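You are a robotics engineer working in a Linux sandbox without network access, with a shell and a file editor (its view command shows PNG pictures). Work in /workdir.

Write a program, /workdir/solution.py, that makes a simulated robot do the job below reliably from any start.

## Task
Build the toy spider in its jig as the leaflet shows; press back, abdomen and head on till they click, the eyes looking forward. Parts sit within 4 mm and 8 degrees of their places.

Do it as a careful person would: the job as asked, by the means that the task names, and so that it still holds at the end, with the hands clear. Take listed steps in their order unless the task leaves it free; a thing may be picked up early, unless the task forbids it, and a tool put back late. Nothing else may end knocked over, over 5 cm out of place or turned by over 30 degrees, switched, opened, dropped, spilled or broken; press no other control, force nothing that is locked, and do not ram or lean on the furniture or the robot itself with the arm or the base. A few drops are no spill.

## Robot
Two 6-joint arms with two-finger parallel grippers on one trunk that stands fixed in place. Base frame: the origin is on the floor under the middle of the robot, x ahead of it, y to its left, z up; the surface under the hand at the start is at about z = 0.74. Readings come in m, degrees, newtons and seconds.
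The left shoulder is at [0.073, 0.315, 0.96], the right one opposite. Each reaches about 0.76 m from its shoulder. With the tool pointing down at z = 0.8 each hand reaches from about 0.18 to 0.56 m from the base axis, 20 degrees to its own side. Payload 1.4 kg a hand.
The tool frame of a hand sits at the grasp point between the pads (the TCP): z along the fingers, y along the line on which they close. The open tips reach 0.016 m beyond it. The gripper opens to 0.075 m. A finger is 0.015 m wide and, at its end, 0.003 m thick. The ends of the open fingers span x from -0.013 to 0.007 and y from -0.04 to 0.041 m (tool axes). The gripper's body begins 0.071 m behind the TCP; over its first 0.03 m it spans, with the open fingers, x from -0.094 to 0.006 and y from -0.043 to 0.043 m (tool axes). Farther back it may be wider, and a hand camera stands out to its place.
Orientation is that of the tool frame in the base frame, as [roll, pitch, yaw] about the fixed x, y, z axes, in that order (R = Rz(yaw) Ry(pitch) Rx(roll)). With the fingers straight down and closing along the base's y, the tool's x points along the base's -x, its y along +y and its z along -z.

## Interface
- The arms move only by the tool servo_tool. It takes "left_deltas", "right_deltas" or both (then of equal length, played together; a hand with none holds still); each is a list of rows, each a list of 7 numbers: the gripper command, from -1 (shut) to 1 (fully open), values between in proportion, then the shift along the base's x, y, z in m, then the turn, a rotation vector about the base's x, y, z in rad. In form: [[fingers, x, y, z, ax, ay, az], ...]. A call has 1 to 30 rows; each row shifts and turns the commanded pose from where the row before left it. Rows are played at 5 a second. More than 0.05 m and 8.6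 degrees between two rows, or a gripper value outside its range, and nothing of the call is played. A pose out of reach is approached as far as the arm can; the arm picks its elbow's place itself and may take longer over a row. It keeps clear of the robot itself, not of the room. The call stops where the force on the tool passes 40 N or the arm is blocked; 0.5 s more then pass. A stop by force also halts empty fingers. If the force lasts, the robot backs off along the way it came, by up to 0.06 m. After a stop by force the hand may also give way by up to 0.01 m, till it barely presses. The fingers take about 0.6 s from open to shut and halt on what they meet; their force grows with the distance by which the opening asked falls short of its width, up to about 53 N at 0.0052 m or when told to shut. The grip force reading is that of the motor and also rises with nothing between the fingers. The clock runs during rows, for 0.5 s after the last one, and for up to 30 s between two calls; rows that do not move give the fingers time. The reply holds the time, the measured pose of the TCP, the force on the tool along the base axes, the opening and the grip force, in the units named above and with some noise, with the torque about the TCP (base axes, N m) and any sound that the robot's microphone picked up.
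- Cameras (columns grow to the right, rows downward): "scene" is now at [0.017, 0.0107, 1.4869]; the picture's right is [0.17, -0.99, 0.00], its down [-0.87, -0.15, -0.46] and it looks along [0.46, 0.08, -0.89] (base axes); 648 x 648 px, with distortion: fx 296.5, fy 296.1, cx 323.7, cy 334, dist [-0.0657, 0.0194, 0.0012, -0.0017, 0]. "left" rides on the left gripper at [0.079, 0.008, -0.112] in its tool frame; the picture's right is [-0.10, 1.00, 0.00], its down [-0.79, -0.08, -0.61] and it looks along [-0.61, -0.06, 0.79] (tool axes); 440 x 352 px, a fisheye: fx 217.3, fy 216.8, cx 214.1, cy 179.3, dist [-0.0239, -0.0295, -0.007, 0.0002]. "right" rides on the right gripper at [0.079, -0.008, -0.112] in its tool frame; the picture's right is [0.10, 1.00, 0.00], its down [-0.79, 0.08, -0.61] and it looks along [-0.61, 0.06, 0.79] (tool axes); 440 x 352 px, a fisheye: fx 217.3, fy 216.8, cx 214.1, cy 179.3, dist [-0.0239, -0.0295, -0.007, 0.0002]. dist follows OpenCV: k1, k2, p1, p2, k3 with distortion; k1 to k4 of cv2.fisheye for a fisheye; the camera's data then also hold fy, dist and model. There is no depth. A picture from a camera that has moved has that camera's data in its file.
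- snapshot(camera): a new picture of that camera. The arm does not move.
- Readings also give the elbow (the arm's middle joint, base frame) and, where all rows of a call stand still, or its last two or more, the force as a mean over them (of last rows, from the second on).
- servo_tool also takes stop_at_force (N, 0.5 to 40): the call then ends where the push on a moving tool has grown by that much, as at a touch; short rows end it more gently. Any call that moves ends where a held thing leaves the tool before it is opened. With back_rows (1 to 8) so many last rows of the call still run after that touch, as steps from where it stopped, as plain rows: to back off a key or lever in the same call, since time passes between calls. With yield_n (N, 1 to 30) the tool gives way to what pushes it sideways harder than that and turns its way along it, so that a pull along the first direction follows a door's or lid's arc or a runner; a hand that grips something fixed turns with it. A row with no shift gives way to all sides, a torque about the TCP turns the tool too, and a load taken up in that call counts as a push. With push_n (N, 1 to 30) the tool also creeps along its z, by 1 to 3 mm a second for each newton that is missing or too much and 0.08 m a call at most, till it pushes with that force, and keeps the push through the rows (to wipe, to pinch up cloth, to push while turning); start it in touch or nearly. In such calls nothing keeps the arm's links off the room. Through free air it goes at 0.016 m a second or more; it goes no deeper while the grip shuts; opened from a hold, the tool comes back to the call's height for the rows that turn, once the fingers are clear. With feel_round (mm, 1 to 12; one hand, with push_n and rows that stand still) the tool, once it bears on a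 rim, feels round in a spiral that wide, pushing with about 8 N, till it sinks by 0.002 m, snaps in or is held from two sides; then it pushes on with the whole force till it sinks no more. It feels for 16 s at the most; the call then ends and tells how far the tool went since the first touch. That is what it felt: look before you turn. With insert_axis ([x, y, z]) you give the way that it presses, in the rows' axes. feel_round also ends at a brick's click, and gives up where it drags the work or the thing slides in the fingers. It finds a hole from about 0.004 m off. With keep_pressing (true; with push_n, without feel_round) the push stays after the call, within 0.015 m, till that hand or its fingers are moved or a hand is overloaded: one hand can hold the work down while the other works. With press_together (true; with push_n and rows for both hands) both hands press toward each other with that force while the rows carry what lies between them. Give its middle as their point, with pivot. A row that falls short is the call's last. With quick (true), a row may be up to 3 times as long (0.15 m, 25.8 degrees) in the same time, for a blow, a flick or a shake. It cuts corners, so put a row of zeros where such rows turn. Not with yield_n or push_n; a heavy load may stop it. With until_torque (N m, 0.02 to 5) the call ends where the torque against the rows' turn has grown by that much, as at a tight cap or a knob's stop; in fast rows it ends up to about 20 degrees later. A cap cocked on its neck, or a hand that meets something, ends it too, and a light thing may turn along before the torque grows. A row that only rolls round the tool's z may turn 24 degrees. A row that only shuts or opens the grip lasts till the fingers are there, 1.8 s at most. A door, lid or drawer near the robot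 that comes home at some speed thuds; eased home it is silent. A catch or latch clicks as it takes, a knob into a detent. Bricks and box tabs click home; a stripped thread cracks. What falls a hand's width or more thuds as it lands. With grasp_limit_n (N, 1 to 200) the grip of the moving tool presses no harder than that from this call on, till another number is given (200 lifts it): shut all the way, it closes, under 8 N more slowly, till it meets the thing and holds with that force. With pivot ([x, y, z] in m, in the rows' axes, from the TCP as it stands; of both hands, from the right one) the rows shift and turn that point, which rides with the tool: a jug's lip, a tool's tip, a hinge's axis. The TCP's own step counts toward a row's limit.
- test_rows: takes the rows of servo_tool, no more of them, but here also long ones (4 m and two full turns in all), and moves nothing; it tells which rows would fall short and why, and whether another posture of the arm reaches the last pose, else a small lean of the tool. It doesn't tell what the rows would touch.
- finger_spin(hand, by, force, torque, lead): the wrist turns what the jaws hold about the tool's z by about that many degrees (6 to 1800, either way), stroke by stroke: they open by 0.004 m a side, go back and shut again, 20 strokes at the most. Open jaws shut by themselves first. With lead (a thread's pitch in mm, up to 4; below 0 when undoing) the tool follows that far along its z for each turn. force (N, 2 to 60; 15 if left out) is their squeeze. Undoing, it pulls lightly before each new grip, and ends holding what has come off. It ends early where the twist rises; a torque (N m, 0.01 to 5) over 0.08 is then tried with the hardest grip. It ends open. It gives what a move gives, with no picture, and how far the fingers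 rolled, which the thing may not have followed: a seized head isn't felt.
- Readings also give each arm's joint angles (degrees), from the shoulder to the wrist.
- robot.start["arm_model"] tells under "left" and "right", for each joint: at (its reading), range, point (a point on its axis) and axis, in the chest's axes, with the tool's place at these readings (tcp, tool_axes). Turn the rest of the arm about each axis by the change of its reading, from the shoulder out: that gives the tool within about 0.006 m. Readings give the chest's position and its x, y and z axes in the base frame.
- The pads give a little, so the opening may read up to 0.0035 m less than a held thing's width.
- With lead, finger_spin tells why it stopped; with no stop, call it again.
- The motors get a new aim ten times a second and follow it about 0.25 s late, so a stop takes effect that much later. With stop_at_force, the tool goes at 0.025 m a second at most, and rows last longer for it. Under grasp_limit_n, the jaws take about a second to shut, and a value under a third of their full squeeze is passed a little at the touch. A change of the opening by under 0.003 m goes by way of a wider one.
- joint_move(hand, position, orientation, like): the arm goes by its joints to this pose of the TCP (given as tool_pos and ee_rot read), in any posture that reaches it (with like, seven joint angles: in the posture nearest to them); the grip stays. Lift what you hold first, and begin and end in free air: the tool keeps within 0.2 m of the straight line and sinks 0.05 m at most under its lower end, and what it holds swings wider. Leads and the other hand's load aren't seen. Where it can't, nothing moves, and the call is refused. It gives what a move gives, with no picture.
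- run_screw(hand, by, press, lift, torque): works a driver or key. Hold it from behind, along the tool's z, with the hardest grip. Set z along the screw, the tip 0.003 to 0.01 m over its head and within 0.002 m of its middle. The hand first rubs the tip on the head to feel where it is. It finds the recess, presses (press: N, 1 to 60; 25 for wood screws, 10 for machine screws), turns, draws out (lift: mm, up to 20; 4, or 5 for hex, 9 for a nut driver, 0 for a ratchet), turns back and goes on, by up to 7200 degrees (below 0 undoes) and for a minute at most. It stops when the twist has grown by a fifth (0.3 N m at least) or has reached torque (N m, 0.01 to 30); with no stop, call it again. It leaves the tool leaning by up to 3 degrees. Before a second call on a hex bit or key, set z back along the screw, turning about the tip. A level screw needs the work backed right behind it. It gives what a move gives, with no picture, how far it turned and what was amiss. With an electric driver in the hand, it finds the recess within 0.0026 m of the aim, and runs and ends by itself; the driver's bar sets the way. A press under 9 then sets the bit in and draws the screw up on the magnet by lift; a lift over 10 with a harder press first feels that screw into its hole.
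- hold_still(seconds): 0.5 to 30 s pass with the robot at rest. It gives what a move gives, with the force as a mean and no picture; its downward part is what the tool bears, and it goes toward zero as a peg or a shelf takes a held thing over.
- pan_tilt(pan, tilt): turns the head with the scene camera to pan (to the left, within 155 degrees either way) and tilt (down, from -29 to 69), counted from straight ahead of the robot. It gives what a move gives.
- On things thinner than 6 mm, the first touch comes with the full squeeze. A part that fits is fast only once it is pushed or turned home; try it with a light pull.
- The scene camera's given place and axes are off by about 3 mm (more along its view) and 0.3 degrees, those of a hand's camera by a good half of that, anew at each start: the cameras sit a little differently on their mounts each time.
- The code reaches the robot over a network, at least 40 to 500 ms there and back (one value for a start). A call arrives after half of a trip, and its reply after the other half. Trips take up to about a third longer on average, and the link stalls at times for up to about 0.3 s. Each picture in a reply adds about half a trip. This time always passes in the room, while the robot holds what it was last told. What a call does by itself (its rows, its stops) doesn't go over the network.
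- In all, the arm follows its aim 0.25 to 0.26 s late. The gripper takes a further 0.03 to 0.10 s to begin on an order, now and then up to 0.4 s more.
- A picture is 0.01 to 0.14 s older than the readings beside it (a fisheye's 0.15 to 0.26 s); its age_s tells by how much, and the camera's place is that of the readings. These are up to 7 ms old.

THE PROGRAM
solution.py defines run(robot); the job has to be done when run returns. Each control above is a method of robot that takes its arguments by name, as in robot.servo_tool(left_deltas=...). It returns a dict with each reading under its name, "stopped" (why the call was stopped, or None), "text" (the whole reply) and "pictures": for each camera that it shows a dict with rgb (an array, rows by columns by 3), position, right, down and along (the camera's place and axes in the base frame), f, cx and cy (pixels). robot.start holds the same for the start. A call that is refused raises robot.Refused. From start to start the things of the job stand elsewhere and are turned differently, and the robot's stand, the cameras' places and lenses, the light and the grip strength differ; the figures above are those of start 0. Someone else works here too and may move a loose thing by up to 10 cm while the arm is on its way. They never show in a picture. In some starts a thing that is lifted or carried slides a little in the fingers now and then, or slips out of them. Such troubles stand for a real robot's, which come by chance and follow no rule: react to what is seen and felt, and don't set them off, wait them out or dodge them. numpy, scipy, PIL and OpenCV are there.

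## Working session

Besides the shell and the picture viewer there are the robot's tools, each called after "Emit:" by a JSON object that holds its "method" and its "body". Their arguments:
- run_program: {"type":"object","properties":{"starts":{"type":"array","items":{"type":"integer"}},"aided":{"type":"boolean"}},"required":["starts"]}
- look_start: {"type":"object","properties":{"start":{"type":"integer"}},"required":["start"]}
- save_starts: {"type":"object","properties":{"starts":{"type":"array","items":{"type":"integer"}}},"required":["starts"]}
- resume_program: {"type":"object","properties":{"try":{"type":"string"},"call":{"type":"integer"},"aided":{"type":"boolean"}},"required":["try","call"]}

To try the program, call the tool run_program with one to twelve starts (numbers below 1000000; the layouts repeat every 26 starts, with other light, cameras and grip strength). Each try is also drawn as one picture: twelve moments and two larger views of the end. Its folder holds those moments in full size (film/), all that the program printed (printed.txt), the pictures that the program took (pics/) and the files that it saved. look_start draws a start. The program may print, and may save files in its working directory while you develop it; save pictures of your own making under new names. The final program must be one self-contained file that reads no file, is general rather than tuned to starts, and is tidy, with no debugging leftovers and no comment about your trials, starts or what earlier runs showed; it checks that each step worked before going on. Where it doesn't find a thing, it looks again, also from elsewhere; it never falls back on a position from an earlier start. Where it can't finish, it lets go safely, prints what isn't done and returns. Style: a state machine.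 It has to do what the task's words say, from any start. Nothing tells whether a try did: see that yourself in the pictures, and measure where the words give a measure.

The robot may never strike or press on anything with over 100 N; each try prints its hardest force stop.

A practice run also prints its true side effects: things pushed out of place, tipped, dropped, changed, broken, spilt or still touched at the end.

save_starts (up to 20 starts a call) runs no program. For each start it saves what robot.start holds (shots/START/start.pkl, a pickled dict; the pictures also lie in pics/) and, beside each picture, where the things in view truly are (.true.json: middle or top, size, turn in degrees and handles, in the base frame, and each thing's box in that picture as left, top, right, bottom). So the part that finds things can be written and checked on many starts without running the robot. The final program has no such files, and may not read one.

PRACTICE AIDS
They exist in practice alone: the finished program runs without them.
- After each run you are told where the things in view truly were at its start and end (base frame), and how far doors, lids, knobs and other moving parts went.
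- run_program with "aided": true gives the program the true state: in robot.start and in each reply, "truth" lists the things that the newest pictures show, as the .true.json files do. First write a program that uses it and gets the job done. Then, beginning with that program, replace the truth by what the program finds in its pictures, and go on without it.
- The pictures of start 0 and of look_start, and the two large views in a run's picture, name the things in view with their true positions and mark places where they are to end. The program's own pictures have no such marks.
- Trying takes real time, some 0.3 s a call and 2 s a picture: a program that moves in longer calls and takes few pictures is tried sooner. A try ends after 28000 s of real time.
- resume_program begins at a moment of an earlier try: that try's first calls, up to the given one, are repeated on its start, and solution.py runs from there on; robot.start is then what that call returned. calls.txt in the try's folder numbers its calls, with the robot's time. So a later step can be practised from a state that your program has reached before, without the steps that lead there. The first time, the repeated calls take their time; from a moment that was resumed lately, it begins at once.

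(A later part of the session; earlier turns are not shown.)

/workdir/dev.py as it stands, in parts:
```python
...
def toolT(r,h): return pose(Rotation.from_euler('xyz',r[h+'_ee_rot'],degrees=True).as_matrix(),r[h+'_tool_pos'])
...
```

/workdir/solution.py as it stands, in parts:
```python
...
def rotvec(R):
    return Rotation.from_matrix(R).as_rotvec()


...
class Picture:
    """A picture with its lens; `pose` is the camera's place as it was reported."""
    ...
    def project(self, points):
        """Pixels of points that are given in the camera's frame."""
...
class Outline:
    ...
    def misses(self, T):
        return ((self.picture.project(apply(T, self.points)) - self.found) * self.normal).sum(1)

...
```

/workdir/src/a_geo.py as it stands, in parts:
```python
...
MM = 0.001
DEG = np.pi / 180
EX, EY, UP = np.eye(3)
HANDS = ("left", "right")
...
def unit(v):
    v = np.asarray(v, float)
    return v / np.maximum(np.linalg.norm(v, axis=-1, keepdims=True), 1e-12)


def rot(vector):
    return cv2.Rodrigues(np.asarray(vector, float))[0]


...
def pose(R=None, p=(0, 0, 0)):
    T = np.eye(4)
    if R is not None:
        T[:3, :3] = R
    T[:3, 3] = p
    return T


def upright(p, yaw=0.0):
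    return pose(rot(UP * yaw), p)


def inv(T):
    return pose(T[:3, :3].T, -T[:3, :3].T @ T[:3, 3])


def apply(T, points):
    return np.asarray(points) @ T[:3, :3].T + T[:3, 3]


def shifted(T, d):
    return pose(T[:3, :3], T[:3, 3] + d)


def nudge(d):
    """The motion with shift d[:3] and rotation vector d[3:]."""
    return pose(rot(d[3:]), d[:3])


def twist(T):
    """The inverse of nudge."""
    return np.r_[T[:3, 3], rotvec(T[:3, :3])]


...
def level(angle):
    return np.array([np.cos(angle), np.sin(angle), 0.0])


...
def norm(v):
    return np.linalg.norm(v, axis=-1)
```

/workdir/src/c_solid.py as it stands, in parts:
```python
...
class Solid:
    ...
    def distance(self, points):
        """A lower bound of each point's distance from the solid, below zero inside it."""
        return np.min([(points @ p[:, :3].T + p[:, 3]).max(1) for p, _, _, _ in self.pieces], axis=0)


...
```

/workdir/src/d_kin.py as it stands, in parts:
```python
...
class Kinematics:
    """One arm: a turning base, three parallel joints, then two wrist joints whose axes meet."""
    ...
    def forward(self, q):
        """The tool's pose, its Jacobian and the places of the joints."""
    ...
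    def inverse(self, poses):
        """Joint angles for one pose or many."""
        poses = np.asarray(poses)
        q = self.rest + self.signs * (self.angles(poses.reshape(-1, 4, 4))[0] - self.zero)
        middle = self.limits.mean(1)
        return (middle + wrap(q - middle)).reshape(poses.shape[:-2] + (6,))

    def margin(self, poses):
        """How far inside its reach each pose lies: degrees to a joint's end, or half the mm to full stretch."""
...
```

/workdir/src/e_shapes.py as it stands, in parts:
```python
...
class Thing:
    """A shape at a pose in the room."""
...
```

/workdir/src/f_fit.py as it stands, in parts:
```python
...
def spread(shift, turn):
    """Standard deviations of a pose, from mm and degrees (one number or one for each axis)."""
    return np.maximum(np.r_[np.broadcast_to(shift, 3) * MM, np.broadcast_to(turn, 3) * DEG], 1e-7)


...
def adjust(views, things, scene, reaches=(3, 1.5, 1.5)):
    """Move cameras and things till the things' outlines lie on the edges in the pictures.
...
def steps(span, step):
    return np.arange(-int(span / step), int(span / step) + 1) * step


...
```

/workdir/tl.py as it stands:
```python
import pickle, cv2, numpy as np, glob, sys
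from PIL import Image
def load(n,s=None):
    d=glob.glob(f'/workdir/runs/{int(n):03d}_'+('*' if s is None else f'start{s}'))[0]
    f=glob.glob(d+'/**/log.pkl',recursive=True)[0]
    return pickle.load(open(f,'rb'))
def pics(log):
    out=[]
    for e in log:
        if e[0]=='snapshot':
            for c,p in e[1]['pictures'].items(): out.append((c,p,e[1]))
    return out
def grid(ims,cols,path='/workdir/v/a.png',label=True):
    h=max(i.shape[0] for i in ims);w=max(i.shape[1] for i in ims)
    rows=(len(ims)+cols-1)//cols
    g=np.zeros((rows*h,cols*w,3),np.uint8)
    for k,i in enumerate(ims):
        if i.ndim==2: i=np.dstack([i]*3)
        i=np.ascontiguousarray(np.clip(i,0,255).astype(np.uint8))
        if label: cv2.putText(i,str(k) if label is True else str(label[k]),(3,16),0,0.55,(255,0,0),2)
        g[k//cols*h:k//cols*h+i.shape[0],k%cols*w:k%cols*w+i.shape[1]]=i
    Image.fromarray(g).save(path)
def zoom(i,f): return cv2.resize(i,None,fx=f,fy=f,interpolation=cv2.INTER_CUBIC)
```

```bash
cd /workdir && cat > study.py <<'E'
from dev import *
LAY=pickle.load(open('lay.pkl','rb'))
def world(s):
    L=LAY[s];J=upright(np.r_[L['B'],TABLE_Z]);W=dict(jig=[Thing(BELLY,J),Thing(JIG,J)],legs={1:[],-1:[]},racks={},round={})
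    for t in L['things']:
        c=np.array(t.get('centre',[0,0,0]));y=t.get('yaw',0)*DEG
        if t['name'] in('short leg','long leg'):
            sh=SHORT_LEG if 'short' in t['name'] else LONG_LEG
            p=c-level(y)*(t['size'][0]/2-.004);p[2]=TABLE_Z+.022
            W['legs'][1 if c[1]>J[1,3] else -1].append(Thing(sh,upright(p,y)))
        for sh in(BACK,ABDOMEN,HEAD):
            if t['name']=='spider '+sh.name: W['round'][sh.name]=Thing(sh,upright((*c[:2],TABLE_Z),y-np.pi/2))
    for sg in(1,-1):
        l=W['legs'][sg];l.sort(key=lambda t:t.pose[0,3])
        T=pose(l[0].pose[:3,:3],np.mean([t.pose[:3,3] for t in l],0))@pose(p=(.0403,0,-.022));W['racks'][sg]=Thing(RACK,T)
    return W,{h:Kinematics(L['start'],h) for h in HANDS}
def frame(y,z,centre,spot):
    y=unit(y);z=unit(z-y*(y@z));R=np.c_[np.cross(y,z),y,z];return pose(R,centre-R@np.array(spot)*MM)
def leg_grasps(sh):
    G=[];k=sh.heart;b=(78.2 if sh is SHORT_LEG else 80.6)*DEG
    an=np.array([60,0,15.7] if sh is SHORT_LEG else [73.2,0,15.7])*MM
    for f in(1,-1):
        for ph in steps(60,10): G.append(('flat',ph,0,frame(f*EY,rot(EY*ph*DEG)@-UP,k,(-3,0,6)),.012))
        for ps in(-15,0,15):
          for la in steps(60,5):
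            R=rot(EY*(b-np.pi/2+ps*DEG));d=7.8*np.cos(la*DEG)-np.hypot(2.8*np.sin(la*DEG),4.2*np.cos(la*DEG))
            G.append(('across',la,ps,frame(f*R@EX,R@rot(EX*la*DEG)@-UP,k,(-1.5,0,16-d)),.014))
            a=unit(an-k);n=np.cross(EY,a);R=rot(a*la*DEG)
            G.append(('shin',la,ps,frame(f*R@EY,R@rot(EY*ps*DEG)@n,(k+an)/2+a*.0015,(-3,0,11)),.006))
    return G
def gap(T,w,cloud):
    P=apply(inv(T),cloud);P=P[norm(P-(0,0,-.08))<.15]
    parts=[(FINGERS[sd].solid,sd*w/2*EY,.001) for sd in(1,-1)]+[(PALM.solid,0*EY,.005),(CAMERA.solid,0*EY,.005)]
    return min(min(apply(T,s.corners+o)[:,2].min()-TABLE_Z,s.distance(P-o).min() if len(P) else 1)-m for s,o,m in parts)
def cloud(th): return np.vstack([apply(t.pose,t.shape.cloud) for t in th])
if __name__=='__main__':
  GR={sh:leg_grasps(sh) for sh in(SHORT_LEG,LONG_LEG)}
  for s in range(26):
    W,K=world(s);out=[]
    scene=W['jig']+list(W['racks'].values())+list(W['round'].values())+W['legs'][1]+W['legs'][-1]
    for i,a in enumerate((75,105,45,135)):
      for sg,h in((1,'left'),(-1,'right')):
        t=W['legs'][sg][i];goal=W['jig'][0].pose@SOCKETS[sg*a];G=GR[t.shape];GT=np.array([g[3] for g in G])
        m=np.min([K[h].margin(shifted(P,UP*z)@GT) for P in(t.pose,goal) for z in(0,.03)],0)
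        C=cloud([x for x in scene if x is not t]);r=''
        for fam in('flat','across','shin'):
            idx=sorted([j for j in range(len(G)) if G[j][0]==fam and m[j]>5],key=lambda j:abs(G[j][1])+3*abs(G[j][2]))
            for j in idx:
                if all(gap(P@GT[j],G[j][4]+.008,C)>0 for P in(t.pose,goal)): r+=f"{fam[0]}{abs(G[j][1]):.0f}{'*'*(G[j][2]!=0)}";break
        out.append(f"{r or '-':10s}");t.pose=goal
    print(f'{s:2d}',*out)
E
time python3 study.py
```

```text
 0 f0a10s15   a50s25     f0a10s15   f50a55*s5  f30a15s50  a50s45     a25s25     s10       
 1 a25s10     a25s10     f20a30s5   f20a30s0   a30s55     a30s35     a30*s25    f20a0*s0  
 2 f30a25s0   f0a10s15   f20a30s0   a10s55*    a25s25     f30a15s30  f10a0*s0   a5s55     
 3 f30a25s5   f0a10s0    f20a30s0   f0a10s0    a25s25     a15s25     f10a0*s0   a20s10    
 4 f0a5s5     a40s10     f0a5s0     f40a40*s0  f10a5s40   a40s35     f0a0s40    f30s0     
 5 f0a5s25    a35s5      a5s50      f30a45s0   f10a10s35  a30s30     a20s35     s5        
 6 f0a15s0    f10a20s5   f10a15s0   a25s10     f30a15s25  a25s25     f0a15s0    a35*s30   
 7 f0a5s0     a35s5      f0a5s0     f30a45s5   f10a10s35  a30s30     f0a0s0     s25       
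 8 a25s10     a30s10     a30s10     f30a35s0   a30s35     a30s35     a40*s30    f20a10*s5 
 9 f0a15s0    f10a20s0   f10a20s0   f10a20s0   a20s25     a20s25     a20s15     a30s10    
10 a30s20     a45s25     f40a35s0   a55s20     a35s45     a45s45     f20a55s5   s35       
11 a25s10     a30s10     f20a30s0   f30a35s0   a30s35     a30s35     f20a10*s0  f40a15*s0 
12 f0a5s0     a35s5      f0a5s0     f30a50s5   f10a10s35  a35s30     f0a0s15    s20       
13 f0a0s0     a40s10     f0a10s5    f30a40*s0  a20s50     a40s35     a30s25     f30s0     
14 f0a5s0     a35s10     f0a5s0     f30a50s0   f10a10s35  a35s30     f0a0s15    f30s0     
15 f10a15s0   f10a20s0   f10a20s0   f10a20s0   a20s25     a20s25     f10a20s0   f10a30s5  
16 f0a10s0    f50a25s0   a10s5      f20a30s0   f20a15s30  a25s25     a0s55      f10a0*s0  
17 a20s10     a35s10     f20a25s5   f30a45s0   f50a25s35  a35s35     f10a25s0   f30a35*s0 
18 a25s10     a25s10     f20a30s0   f20a35s0   a30s35     a30s35     a20*s15    a25*s15   
19 f0a15s0    f10a20s0   f10a20s0   f10a20s0   a20s25     a20s25     a20s5      a35s10    
20 f0a5s0     f60a35s5   f0a5s0     f30a45s0   f10a10s35  a30s30     f0a0s5     s15       
21 a30s10     a20s10     f30a40s5   a25s10*    a35s35     f50a25s45  a25*s20    a25s60    
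22 f30a25s0   f0a10s0    f20a30s0   f0a10s5    a25s25     f10a15s30  f10a0*s0   a15s15    
23 a20s10*    a35s15     f20a25s20  f30a45s0   f60a25s35  a35s40     f10a30s10  f20s0     
24 a25s10     a25s10     f20a30s0   f20a35s5   a30s35     a30s35     f20a0*s0   a25*s20   
25 f0a15s0    f10a20s0   f10a20s0   f10a20s0   f30a20s25  a20s25     f0a20s0    f10a30s0  
real	0m3.630s
user	0m6.489s
sys	0m0.077s
```

```bash
cd /workdir && cat > x.py <<'E'
from dev import *
np.set_printoptions(precision=2)
for s in(5,7):
    L=load(7,s);K=Kinematics(L[0][1],'left');pq=None
    T=toolT(L[0][1],'left');T=shifted(T,[.2,-.3,-.1])@nudge([0,0,0,.4,.3,.5]);print(twist(inv(T)@K.forward(K.inverse(T))[0])*1000)
    for e in L[1:]:
        if e[0]=='servo_tool' and 'left_deltas' in e[2]:
            qc=K.inverse(e[3]['left']);qr=K.inverse(toolT(e[1],'left'))
            if pq is not None and e[2].get('tag') in(None,0,1,4,6): print(e[2].get('tag'),'dq',(qc-pq)/DEG,'lag',(qc-qr)/DEG,e[1]['left_force'])
            pq=qc
E
python3 x.py
```

```text
[133.6   39.84  50.6    0.03  -0.05   0.02]
None dq [  0.    10.13  10.57 -20.7    0.     0.  ] lag [-0.08  0.08  0.07 -0.17 -0.27 -0.44] [0.1, -0.3, 2.2]
0 dq [-0.5   0.21  0.48 -0.7  -0.32 -0.38] lag [-0.05  0.27 -0.12 -0.16 -0.19 -0.34] [-1.3, -1.2, 2.4]
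0 dq [ 0.54  0.54 -1.56  1.03  0.35  0.41] lag [ 0.14  0.31 -0.33  0.42  0.04 -0.03] [-4.2, 1.1, 0.8]
0 dq [-0.06 -0.34  0.27  0.06 -0.04 -0.05] lag [ 0.08 -0.01 -0.05  0.46  0.   -0.08] [-2.1, 1.0, 0.6]
0 dq [-0.09 -1.19  2.   -0.82 -0.06 -0.07] lag [ 0.2  -0.06 -0.18 -0.16  0.02 -0.02] [4.8, -0.9, -2.1]
0 dq [-0.15  0.64 -0.51 -0.13 -0.1  -0.11] lag [ 0.1   0.17 -0.37 -0.11 -0.12 -0.17] [-5.8, 1.5, 1.0]
0 dq [ 0.67  0.34 -0.8   0.49  0.43  0.51] lag [ 0.02  0.12 -0.25  0.43  0.13  0.18] [-4.3, 2.3, 0.5]
0 dq [-0.05 -0.76  0.46  0.29 -0.03 -0.04] lag [ 0.05 -0.03 -0.28  0.52  0.15  0.2 ] [1.2, 0.1, -0.9]
1 dq [-0.27 -0.25 -0.12  0.36 -0.17 -0.21] lag [-0.01 -0.17 -0.31  0.58 -0.01 -0.  ] [0.1, -0.2, -1.2]
1 dq [-0.51  1.26 -1.09 -0.19 -0.33 -0.39] lag [ 0.05  0.29 -0.37  0.47 -0.14 -0.25] [-3.3, 1.0, 0.4]
1 dq [ 0.86 -1.11  0.86  0.28  0.55  0.66] lag [ 0.19 -0.09 -0.05  0.35  0.24  0.31] [3.9, -1.5, -1.0]
1 dq [-0.04  0.7  -0.37 -0.33 -0.03 -0.03] lag [ 0.04  0.2  -0.07 -0.02  0.15  0.19] [-3.3, 1.7, 1.8]
1 dq [-0.63 -0.19 -0.35  0.52 -0.41 -0.49] lag [ 0.08  0.09 -0.2   0.3  -0.05 -0.16] [-0.9, 0.1, -0.9]
1 dq [ 0.36 -0.44  1.78 -1.33  0.23  0.28] lag [ 0.17 -0.18  0.15 -0.36  0.07  0.04] [3.7, -1.2, -1.8]
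1 dq [-0.13 -0.45 -0.17  0.61 -0.09 -0.1 ] lag [ 0.01 -0.04 -0.13  0.07 -0.05 -0.08] [2.3, -0.9, -1.2]
4 dq [ 0.55  0.42 -2.11  1.71  0.36  0.43] lag [-0.01  0.3   0.15 -0.55  0.03  0.15] [-0.2, -0.3, 2.5]
4 dq [-0.09 -0.46  1.95 -1.49 -0.06 -0.07] lag [-0.09  0.12  0.25 -0.48 -0.09  0.  ] [0.1, 0.3, 2.1]
4 dq [ 0.02  0.69 -1.33  0.65  0.01  0.02] lag [-0.14  0.36  0.1  -0.56 -0.06  0.04] [-0.3, 0.9, 2.2]
4 dq [ 0.16 -0.96  1.54 -0.58  0.1   0.12] lag [ 0.    0.3   0.07 -0.46  0.1   0.23] [-1.1, 1.0, 1.6]
4 dq [-0.44  0.01  0.08 -0.1  -0.29 -0.34] lag [-0.02  0.13  0.1  -0.44 -0.17 -0.1 ] [-3.9, -0.1, 2.0]
4 dq [-0.25  0.74 -1.36  0.61 -0.16 -0.19] lag [-0.08  0.34 -0.09 -0.37 -0.34 -0.29] [-1.1, -0.9, 0.5]
4 dq [-0.03 -0.21 -0.52  0.73 -0.02 -0.02] lag [-0.22  0.31  0.03 -0.46 -0.37 -0.33] [0.5, 0.2, 3.1]
None dq [ -1.22  -0.3   12.24 -11.97  -0.78  -0.93] lag [-0.49  0.44 -0.53 -0.12 -0.61 -0.38] [3.8, -1.4, -2.4]
6 dq [ 0.    0.53  0.1  -0.62  0.    0.  ] lag [-0.38  0.66 -0.52 -0.26 -0.61 -0.37] [-1.5, -1.0, 0.9]
6 dq [ 0.    0.53  0.09 -0.62  0.    0.  ] lag [-0.38  0.74 -0.5  -0.26 -0.61 -0.37] [-0.4, -1.2, 1.7]
6 dq [ 0.    0.54  0.08 -0.62  0.    0.  ] lag [-0.26  0.6  -0.39 -0.23 -0.53 -0.27] [-1.6, -0.9, 1.8]
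6 dq [ 0.    0.54  0.07 -0.61  0.    0.  ] lag [-0.25  0.53 -0.38 -0.17 -0.53 -0.27] [-0.9, -0.8, 1.9]
6 dq [ 0.    0.55  0.07 -0.61  0.    0.  ] lag [-0.29  0.42 -0.28 -0.25 -0.49 -0.23] [-1.8, 1.3, 2.1]
6 dq [ 0.    0.55  0.06 -0.61  0.    0.  ] lag [-0.28  0.49 -0.16 -0.35 -0.54 -0.29] [-0.3, -0.7, 2.1]
6 dq [ 0.    0.55  0.05 -0.6   0.    0.  ] lag [-0.23  0.51 -0.35 -0.18 -0.51 -0.25] [-1.2, -1.3, 2.6]
6 dq [ 0.    0.56  0.04 -0.6   0.    0.  ] lag [-0.23  0.85 -0.35 -0.52 -0.45 -0.17] [-9.0, 2.4, 12.8]
6 dq [ 0.    0.56  0.03 -0.6   0.    0.  ] lag [-0.36  1.25 -0.28 -1.09 -0.63 -0.28] [-14.2, 4.3, 23.1]
6 dq [ 0.    0.57  0.02 -0.59  0.    0.  ] lag [-0.3   1.64 -0.22 -1.64 -0.62 -0.16] [-18.0, 5.0, 31.3]
6 dq [ 0.    0.57  0.02 -0.59  0.    0.  ] lag [-0.27  1.67 -0.14 -2.24 -0.59 -0.14] [-18.5, 5.1, 33.1]
6 dq [ 0.    0.58  0.01 -0.58  0.    0.  ] lag [-0.43  2.95 -0.06 -3.13 -1.2  -0.26] [-8.9, 3.5, 17.9]
None dq [  0.   -16.43  -4.65  21.08   0.     0.  ] lag [-0.49  1.21  0.66 -2.7  -1.   -0.16] [1.6, 0.8, -2.7]
[121.07  22.55  50.8   -0.02   0.05  -0.01]
None dq [  0.    10.13  10.56 -20.7    0.     0.  ] lag [-0.14  0.07 -0.41  0.43 -0.15 -0.41] [0.4, 1.1, 3.2]
0 dq [-0.5   0.21  0.48 -0.7  -0.32 -0.38] lag [-0.22  0.16 -0.2   0.13 -0.3  -0.47] [-1.2, -0.5, 1.9]
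0 dq [ 0.54  0.54 -1.56  1.03  0.35  0.41] lag [-0.1   0.22 -0.6   0.88 -0.22 -0.21] [-4.1, 0.4, 0.5]
0 dq [-0.06 -0.34  0.27  0.06 -0.04 -0.05] lag [-0.   -0.02 -0.44  0.96 -0.05 -0.13] [0.8, -0.9, -1.0]
0 dq [-0.09 -1.18  2.   -0.82 -0.06 -0.07] lag [-0.06 -0.11 -0.33  0.24 -0.16 -0.21] [4.5, -1.7, -1.7]
0 dq [-0.15  0.64 -0.51 -0.13 -0.1  -0.11] lag [-0.09  0.36 -0.43  0.06 -0.32 -0.38] [-4.1, 1.4, -0.2]
0 dq [ 0.67  0.34 -0.8   0.49  0.43  0.51] lag [ 0.05  0.26 -0.38  0.62  0.07  0.14] [0.8, 0.3, -0.1]
0 dq [-0.05 -0.76  0.46  0.29 -0.03 -0.04] lag [-0.14 -0.21 -0.22  0.72  0.02  0.06] [3.5, -0.6, -2.2]
1 dq [-0.27 -0.25 -0.12  0.36 -0.17 -0.21] lag [-0.12 -0.07 -0.4   0.76 -0.09 -0.08] [2.8, -1.1, -1.7]
1 dq [-0.51  1.26 -1.09 -0.19 -0.33 -0.39] lag [-0.07  0.38 -0.41  0.32 -0.32 -0.35] [-3.2, 0.2, 1.6]
1 dq [ 0.86 -1.11  0.86  0.28  0.55  0.66] lag [ 0.12  0.02 -0.41  0.59  0.13  0.18] [1.9, -0.1, -1.2]
1 dq [-0.04  0.7  -0.37 -0.33 -0.03 -0.03] lag [-0.04  0.33 -0.6   0.38  0.1   0.13] [-3.4, 1.2, 1.2]
1 dq [-0.63 -0.19 -0.35  0.52 -0.41 -0.49] lag [-0.08  0.17 -0.48  0.7  -0.27 -0.28] [-1.0, 0.2, -0.7]
1 dq [ 0.36 -0.44  1.78 -1.33  0.23  0.28] lag [-0.    0.16 -0.35 -0.02  0.01 -0.01] [4.1, -0.8, -1.9]
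1 dq [-0.13 -0.45 -0.17  0.61 -0.08 -0.1 ] lag [-0.14  0.05 -0.49  0.43 -0.15 -0.18] [-0.3, -1.2, -1.3]
4 dq [ 0.55  0.41 -2.11  1.71  0.36  0.43] lag [-0.14  0.19  0.23 -0.62  0.05  0.04] [-0.8, 0.5, 2.3]
4 dq [-0.09 -0.46  1.95 -1.49 -0.06 -0.07] lag [-0.13  0.28  0.31 -0.69 -0.01 -0.02] [-0.3, -1.1, 2.3]
4 dq [ 0.02  0.69 -1.33  0.65  0.01  0.02] lag [-0.05  0.38  0.07 -0.65  0.04  0.03] [0.5, 0.8, 1.8]
4 dq [ 0.16 -0.96  1.54 -0.58  0.1   0.12] lag [-0.15  0.12  0.25 -0.47  0.04  0.03] [1.3, 0.1, 1.1]
4 dq [-0.44  0.01  0.08 -0.1  -0.29 -0.34] lag [-0.15  0.29  0.32 -0.72 -0.22 -0.27] [0.4, -0.6, 3.5]
4 dq [-0.25  0.74 -1.36  0.61 -0.16 -0.19] lag [-0.15  0.45  0.13 -0.7  -0.35 -0.43] [-0.4, -0.5, 1.9]
4 dq [-0.03 -0.21 -0.52  0.73 -0.02 -0.02] lag [-0.12  0.08  0.31 -0.71 -0.32 -0.41] [-4.0, 0.8, 1.4]
None dq [ -1.22  -0.29  12.23 -11.97  -0.78  -0.93] lag [-0.11  0.13  0.27 -0.91 -0.38 -0.25] [1.7, -1.7, -0.7]
6 dq [ 0.    0.53  0.1  -0.62  0.    0.  ] lag [-0.06  0.33  0.33 -0.96 -0.26 -0.21] [0.0, 0.6, 1.9]
6 dq [ 0.    0.53  0.09 -0.62  0.    0.  ] lag [-0.09  0.31  0.33 -1.05 -0.21 -0.15] [0.4, -0.8, 2.3]
6 dq [ 0.    0.54  0.08 -0.62  0.    0.  ] lag [-0.22  0.28  0.39 -1.18 -0.39 -0.26] [-3.1, 1.2, 2.2]
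6 dq [ 0.    0.54  0.07 -0.61  0.    0.  ] lag [-0.17  0.24  0.32 -0.97 -0.26 -0.21] [-1.1, -0.3, 1.4]
6 dq [ 0.    0.55  0.07 -0.61  0.    0.  ] lag [-0.27  0.36  0.28 -1.06 -0.36 -0.21] [-0.1, 0.7, 2.0]
6 dq [ 0.    0.55  0.06 -0.61  0.    0.  ] lag [-0.29  0.44  0.14 -0.99 -0.37 -0.23] [-2.3, 0.5, 1.2]
6 dq [ 0.    0.55  0.05 -0.6   0.    0.  ] lag [-0.28  0.42  0.1  -0.93 -0.37 -0.22] [-0.3, -0.2, 1.7]
6 dq [ 0.    0.56  0.04 -0.6   0.    0.  ] lag [-0.21  0.48  0.11 -1.09 -0.32 -0.17] [-1.2, -0.2, 1.2]
6 dq [ 0.    0.56  0.03 -0.6   0.    0.  ] lag [-0.04  0.38  0.18 -1.07 -0.17 -0.12] [-2.4, 0.0, 2.5]
6 dq [ 0.    0.57  0.02 -0.59  0.    0.  ] lag [-0.14  0.74  0.28 -1.63 -0.33 -0.2 ] [-12.8, 4.0, 15.9]
6 dq [ 0.    0.57  0.02 -0.59  0.    0.  ] lag [-0.18  1.22  0.2  -2.04 -0.3  -0.15] [-12.5, 3.9, 22.9]
6 dq [ 0.    0.58  0.01 -0.58  0.    0.  ] lag [-0.27  1.94  0.3  -2.72  0.46 -0.68] [-2.9, -0.4, 5.8]
None dq [  0.   -16.43  -4.65  21.08   0.     0.  ] lag [-0.08  1.44  0.66 -2.8   0.12 -0.38] [0.9, -0.7, -1.9]
```

```bash
cd /workdir && cat > src/g_arm.py <<'E'
# ---------------------------------------------------------------- one arm

WIDE = 0.075                        # the jaws' full opening
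SAFE_Z = TABLE_Z + 0.082            # whatever stays above this height passes over the kit
SLACK = np.array([1.0, 0, 0, 0, 1.2, 1.2]) * DEG    # takes up the play of the joints that a descent doesn't turn


class Trouble(Exception):
    """A step did not work."""


def hand_parts(opening):
    """The shapes of the hand with their poses in the tool's frame."""
    fingers = [(shape, pose(p=EY * side * opening / 2)) for side, shape in FINGERS.items()]
    return fingers + [(PALM, np.eye(4)), (CAMERA, np.eye(4))]


def difference(A, B):
    """The shift and the turn, along the room's axes, that lead from pose B to pose A."""
    return np.r_[A[:3, 3] - B[:3, 3], rotvec(A[:3, :3] @ B[:3, :3].T)]


def lifted(T, load=np.zeros((1, 3))):
    """A tool pose raised till the hand and its load (points in the tool's frame) pass over the kit."""
    points = np.vstack([apply(P, shape.solid.corners) for shape, P in hand_parts(WIDE)] + [load])
    return shifted(T, UP * max(0.0, SAFE_Z - apply(T, points)[:, 2].min()))


class Arm:
    """Moves by true poses. It learns from sightings how its readings err, and from them how it trails."""

    def __init__(self, robot, name):
        self.robot, self.name, self.kin = robot, name, Kinematics(robot.start, name)
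        self.side = np.sign(self.kin.base[1])
        self.error = np.zeros(9)                # of the joint readings, then of the base's place
        self.doubt = np.diag(np.r_[np.full(6, 2.5 * DEG), np.full(3, 6 * MM)] ** 2)
        self.trim, self.sighted_at = np.zeros(6), None
        self.held, self.in_hand, self.opening = None, np.eye(4), WIDE
        self.take(robot.start)
        self.command = self.read
        self.mount = inv(self.read) @ Picture(robot.start["pictures"][name]).pose

    def take(self, reply):
        self.reply = reply
        turn = Rotation.from_euler("xyz", reply[self.name + "_ee_rot"], degrees=True)
        self.read = pose(turn.as_matrix(), reply[self.name + "_tool_pos"])
        self.joints, self.width = self.kin.inverse(self.read), reply[self.name + "_width"]
        self.force = np.array(reply.get(self.name + "_mean force", reply[self.name + "_force"]))
        self.update()

    def update(self):
        self.pose = shifted(self.kin.forward(self.joints + self.error[:6])[0], self.error[6:])
        if self.held:
            self.held.pose = self.pose @ self.in_hand

    def correct(self, T):
        """Learn that the tool truly stands at T."""
        travel = 0.0 if self.sighted_at is None else norm(self.joints - self.sighted_at)
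        self.doubt[:6, :6] += np.eye(6) * (0.15 * DEG + 0.008 * travel) ** 2
        J = np.c_[self.kin.forward(self.joints + self.error[:6])[1], np.eye(6)[:, :3]]
        gain = self.doubt @ J.T @ np.linalg.inv(J @ self.doubt @ J.T + np.diag(spread(0.1, 0.05) ** 2))
        for _ in range(4):
            self.error += gain @ difference(T, self.pose)
            self.update()
        self.doubt -= gain @ J @ self.doubt
        self.sighted_at = self.joints

    def joints_for(self, poses):
        return self.kin.inverse(pose(p=-self.error[6:]) @ poses) - self.error[:6]

    def play(self, rows, **options):
        """Play rows of shift and turn, and tell whether they all went through."""
        for first in range(0, len(rows), 30):
            grip = np.clip(2 * self.opening / WIDE - 1, -1, 1)
            deltas = [[float(v) for v in (grip, *row)] for row in rows[first:first + 30]]
            self.take(self.robot.servo_tool(**{self.name + "_deltas": deltas}, **options))
            if self.reply["stopped"] or "out of reach" in self.reply["text"]:
                self.command = self.read
                return False
        return True

    def through(self, path, step=0.03, rest=0, **options):
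        """Command a path of joint readings, in straight rows of at most `step`, then rest for some rows."""
        rows = []
        for q in path:
            goal = self.kin.forward(q + self.trim)[0]
            change = difference(goal, self.command)
            count = int(max(norm(change[:3]) / step, norm(change[3:]) / (7 * DEG))) + 1
            rows += [change / count] * count
            self.command = goal
        return self.play(rows + [np.zeros(6)] * rest, **options)

    def move(self, *poses, **options):
        return self.through(self.joints_for(np.array(poses)), **options)

    def grip(self, opening):
        self.opening = opening
        self.play([np.zeros(6)] * 2)

    def above(self, T):
        return lifted(T, apply(self.in_hand, self.held.shape.cloud)) if self.held else lifted(T)

    def travel(self, T):
        """Rise, then swing over the kit till the tool stands above T."""
        ends = self.kin.inverse([self.above(self.pose), self.above(T)])
        count = int(np.abs(ends[1] - ends[0]).max() / (5 * DEG)) + 2
        path = [self.above(self.kin.forward(q)[0]) for q in np.linspace(*ends, count)]
        if not self.move(*path, rest=1) and not self.move(path[-1], rest=1):
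            if norm(self.pose[:3, 3] - path[-1][:3, 3]) > 0.03:
                raise Trouble(f"the {self.name} arm was held up on its way")

    def settle(self, T, back, within=0.4 * MM, tries=3):
        """Come to rest at T, always from the same side, so that friction and play repeat."""
        start, goal = self.joints_for(np.array([shifted(T, back), T]))
        for _ in range(tries):
            if not self.through([start, start + SLACK, start + SLACK, start, goal], step=5 * MM, rest=1):
                raise Trouble(f"the {self.name} arm did not get where it should")
            self.trim += 0.8 * (goal - self.joints)
            note("settle", difference(T, self.pose) / spread(1, 1))  # dbg
            if norm(difference(T, self.pose)[:3]) < within:
                break

    def park(self):
        self.travel(pose(np.diag([-1.0, 1, -1]), self.kin.base + (0.2, self.side * 0.16, 0.04)))

    def look(self):
        picture = Picture(self.robot.snapshot(camera=self.name)["pictures"][self.name])
        picture.pose, picture.pivot = self.pose @ self.mount, inv(self.mount)
        picture.hidden_by = [(shape.solid, picture.pivot @ T) for shape, T in hand_parts(self.width)[:3]]
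        return picture

    def find_mount(self):
        """Learn where the camera sits on the hand from the outline of the fingers."""
        for opening, doubt in ((WIDE, 2.0), (0.02, 0.5)):
            self.grip(opening)
            picture = self.look()
            picture.pose, picture.pivot, picture.hidden_by = self.mount, np.eye(4), []
            parts = [Thing(*part) for part in hand_parts(self.width)[:3]]
            adjust({picture: spread(doubt, doubt / 10)}, {part: FIXED for part in parts[:2]}, parts, (5, 3, 1.5))
            note("mount", twist(inv(self.mount) @ picture.pose) / spread(1, 1))  # dbg
            self.mount = picture.pose


E
cat > src/z_log.py <<'E'


# ---- development only
import pickle, time, traceback
np.set_printoptions(precision=1, suppress=True, linewidth=200)
LOG, NOTES, TRACES = [], [], []


def note(*a):
    NOTES.append(f"c{len(LOG) - 1} p{sum(e[0] == 'snapshot' for e in LOG) - 1} "
                 + " ".join(f"{x:.2f}" if isinstance(x, (float, np.floating)) else str(x) for x in a))


def trace(outlines):
    for (v, t), o in outlines.items():
        T = inv(v.pose) @ t.pose
        TRACES.append((getattr(v, "number", -1), id(t), v.project(apply(T, o.points)).astype(np.float32),
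                       (np.abs(o.misses(T)) < 1) & (o.weight > 0.2)))


_init = Picture.__init__


def _numbered(self, data):
    _init(self, data)
    self.number = sum(e[0] == 'snapshot' for e in LOG) - 1


Picture.__init__ = _numbered


class Logged:
    def __init__(self, robot):
        self._robot, self.start, self.Refused = robot, robot.start, robot.Refused
        LOG.append(("start", robot.start, {}))

    def __getattr__(self, name):
        def call(**k):
            r = getattr(self._robot, name)(**k)
            LOG.append((name, r, k))
            odd = [s for s in r["text"].split("\n") if any(w in s for w in ("heard", "leant", "reach", "stop", "left the", "slid", "felt", "sank"))]
            if name != "snapshot" and (odd or r["stopped"]):
                note("TEXT", r["stopped"], " | ".join(odd)[:400])
            return r
        return call


_run = run


def run(robot):
    del LOG[:], NOTES[:], TRACES[:]
    t0 = time.process_time()
    try:
        _run(Logged(robot))
    except Exception:
        NOTES.append(traceback.format_exc())
        print(traceback.format_exc()[-600:])
    finally:
        note("cpu", time.process_time() - t0)
        open("notes.txt", "w").write("\n".join(NOTES) + "\n")
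        pickle.dump(LOG, open("log.pkl", "wb"))
        pickle.dump(TRACES, open("traces.pkl", "wb"))
E
cat > build.py <<'E'
import sys,re,glob,os
"""build.py [final] [experiment file]"""
final='final' in sys.argv
parts=sorted(f for f in glob.glob('/workdir/src/[a-y]_*.py'))+[a for a in sys.argv[1:] if a.endswith('.py')]
s=''.join(open(f).read() for f in parts)
if final: s=''.join(l for l in s.splitlines(True) if not l.rstrip().endswith('# dbg')).rstrip()+'\n'
else: s+=open('/workdir/src/z_log.py').read()
compile(s,'solution.py','exec');open('/workdir/solution.py','w').write(s);print(len(s.splitlines()),'lines')
E
cat > x.py <<'E'
from dev import *
L=load(7,5);K=Kinematics(L[0][1],'left')
rng=np.random.default_rng(0)
for i in range(5):
    q=np.array([0,30,90,30,90,0])*DEG+rng.uniform(-.6,.6,6);T=K.forward(q)[0];print(twist(inv(T)@K.forward(K.inverse(T))[0])*1000,(K.inverse(T)-q)/DEG)
print(L[5][1]['text']);print(L[4][1]['text'])
E
python3 x.py; df -h /workdir | tail -1; du -sh runs/*
```

```text
[-0.091 -0.002 -0.019 -0.081 -0.056  0.132] [-0.002 -0.004 -0.013  0.016  0.004 -0.007]
[ 0.003  0.001  0.002  0.079 -0.008  0.009] [-0.002  0.001 -0.002  0.003 -0.003 -0.002]
[-0.028  0.035 -0.024 -0.082  0.009  0.065] [-0.001 -0.004 -0.005  0.009  0.003 -0.004]
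[-0.083  0.029 -0.033 -0.091 -0.02   0.106] [-0.002 -0.004 -0.012  0.016  0.003 -0.006]
[ 0.007 -0.014  0.02   0.054  0.027  0.013] [ 0.     0.001  0.004 -0.004 -0.003 -0.   ]
t: 5.9
left_tool_pos: [0.5084, 0.1587, 0.8183]
left_ee_rot: [-179.9, 40.0, 165.4]
left_force: [-1.3, -1.2, 2.4]
left_moment: [0.02, 0.06, 0.09]
left_width: 0.075
left_grasp_force: 0.1
left_joint angles: [18.0, 30.2, 0.0, 112.2, -2.3, 92.1, 2.6]
left_elbow: [0.205, 0.253, 1.188]
right_tool_pos: [0.2588, -0.4602, 0.9598]
right_ee_rot: [179.9, -0.3, 179.8]
right_force: [3.3, -1.6, 1.6]
right_moment: [-0.07, 0.05, -0.02]
right_width: 0.075
right_grasp_force: 0.2
right_joint angles: [-33.4, 4.6, 0.0, 104.5, 71.2, 90.1, -33.2]
right_elbow: [0.0939, -0.323, 1.223]
left joints allow a turn about the tool's z of: [120.0, -120.0]
chest position: [0.0, 0.0001, 0.9598]
chest axes: [[1.0, 0.0, 0.0], [0.0, 1.0, 0.0], [0.0, 0.0, 1.0]]
head pan, tilt: [3.1, 59.7]
taken
/dev/vda        252G  1.7G   80G   2% /
1.1M	runs/003_start2
21M	runs/004_start7
53M	runs/005_start25
45M	runs/006_start2
41M	runs/007_start5
42M	runs/007_start7
```

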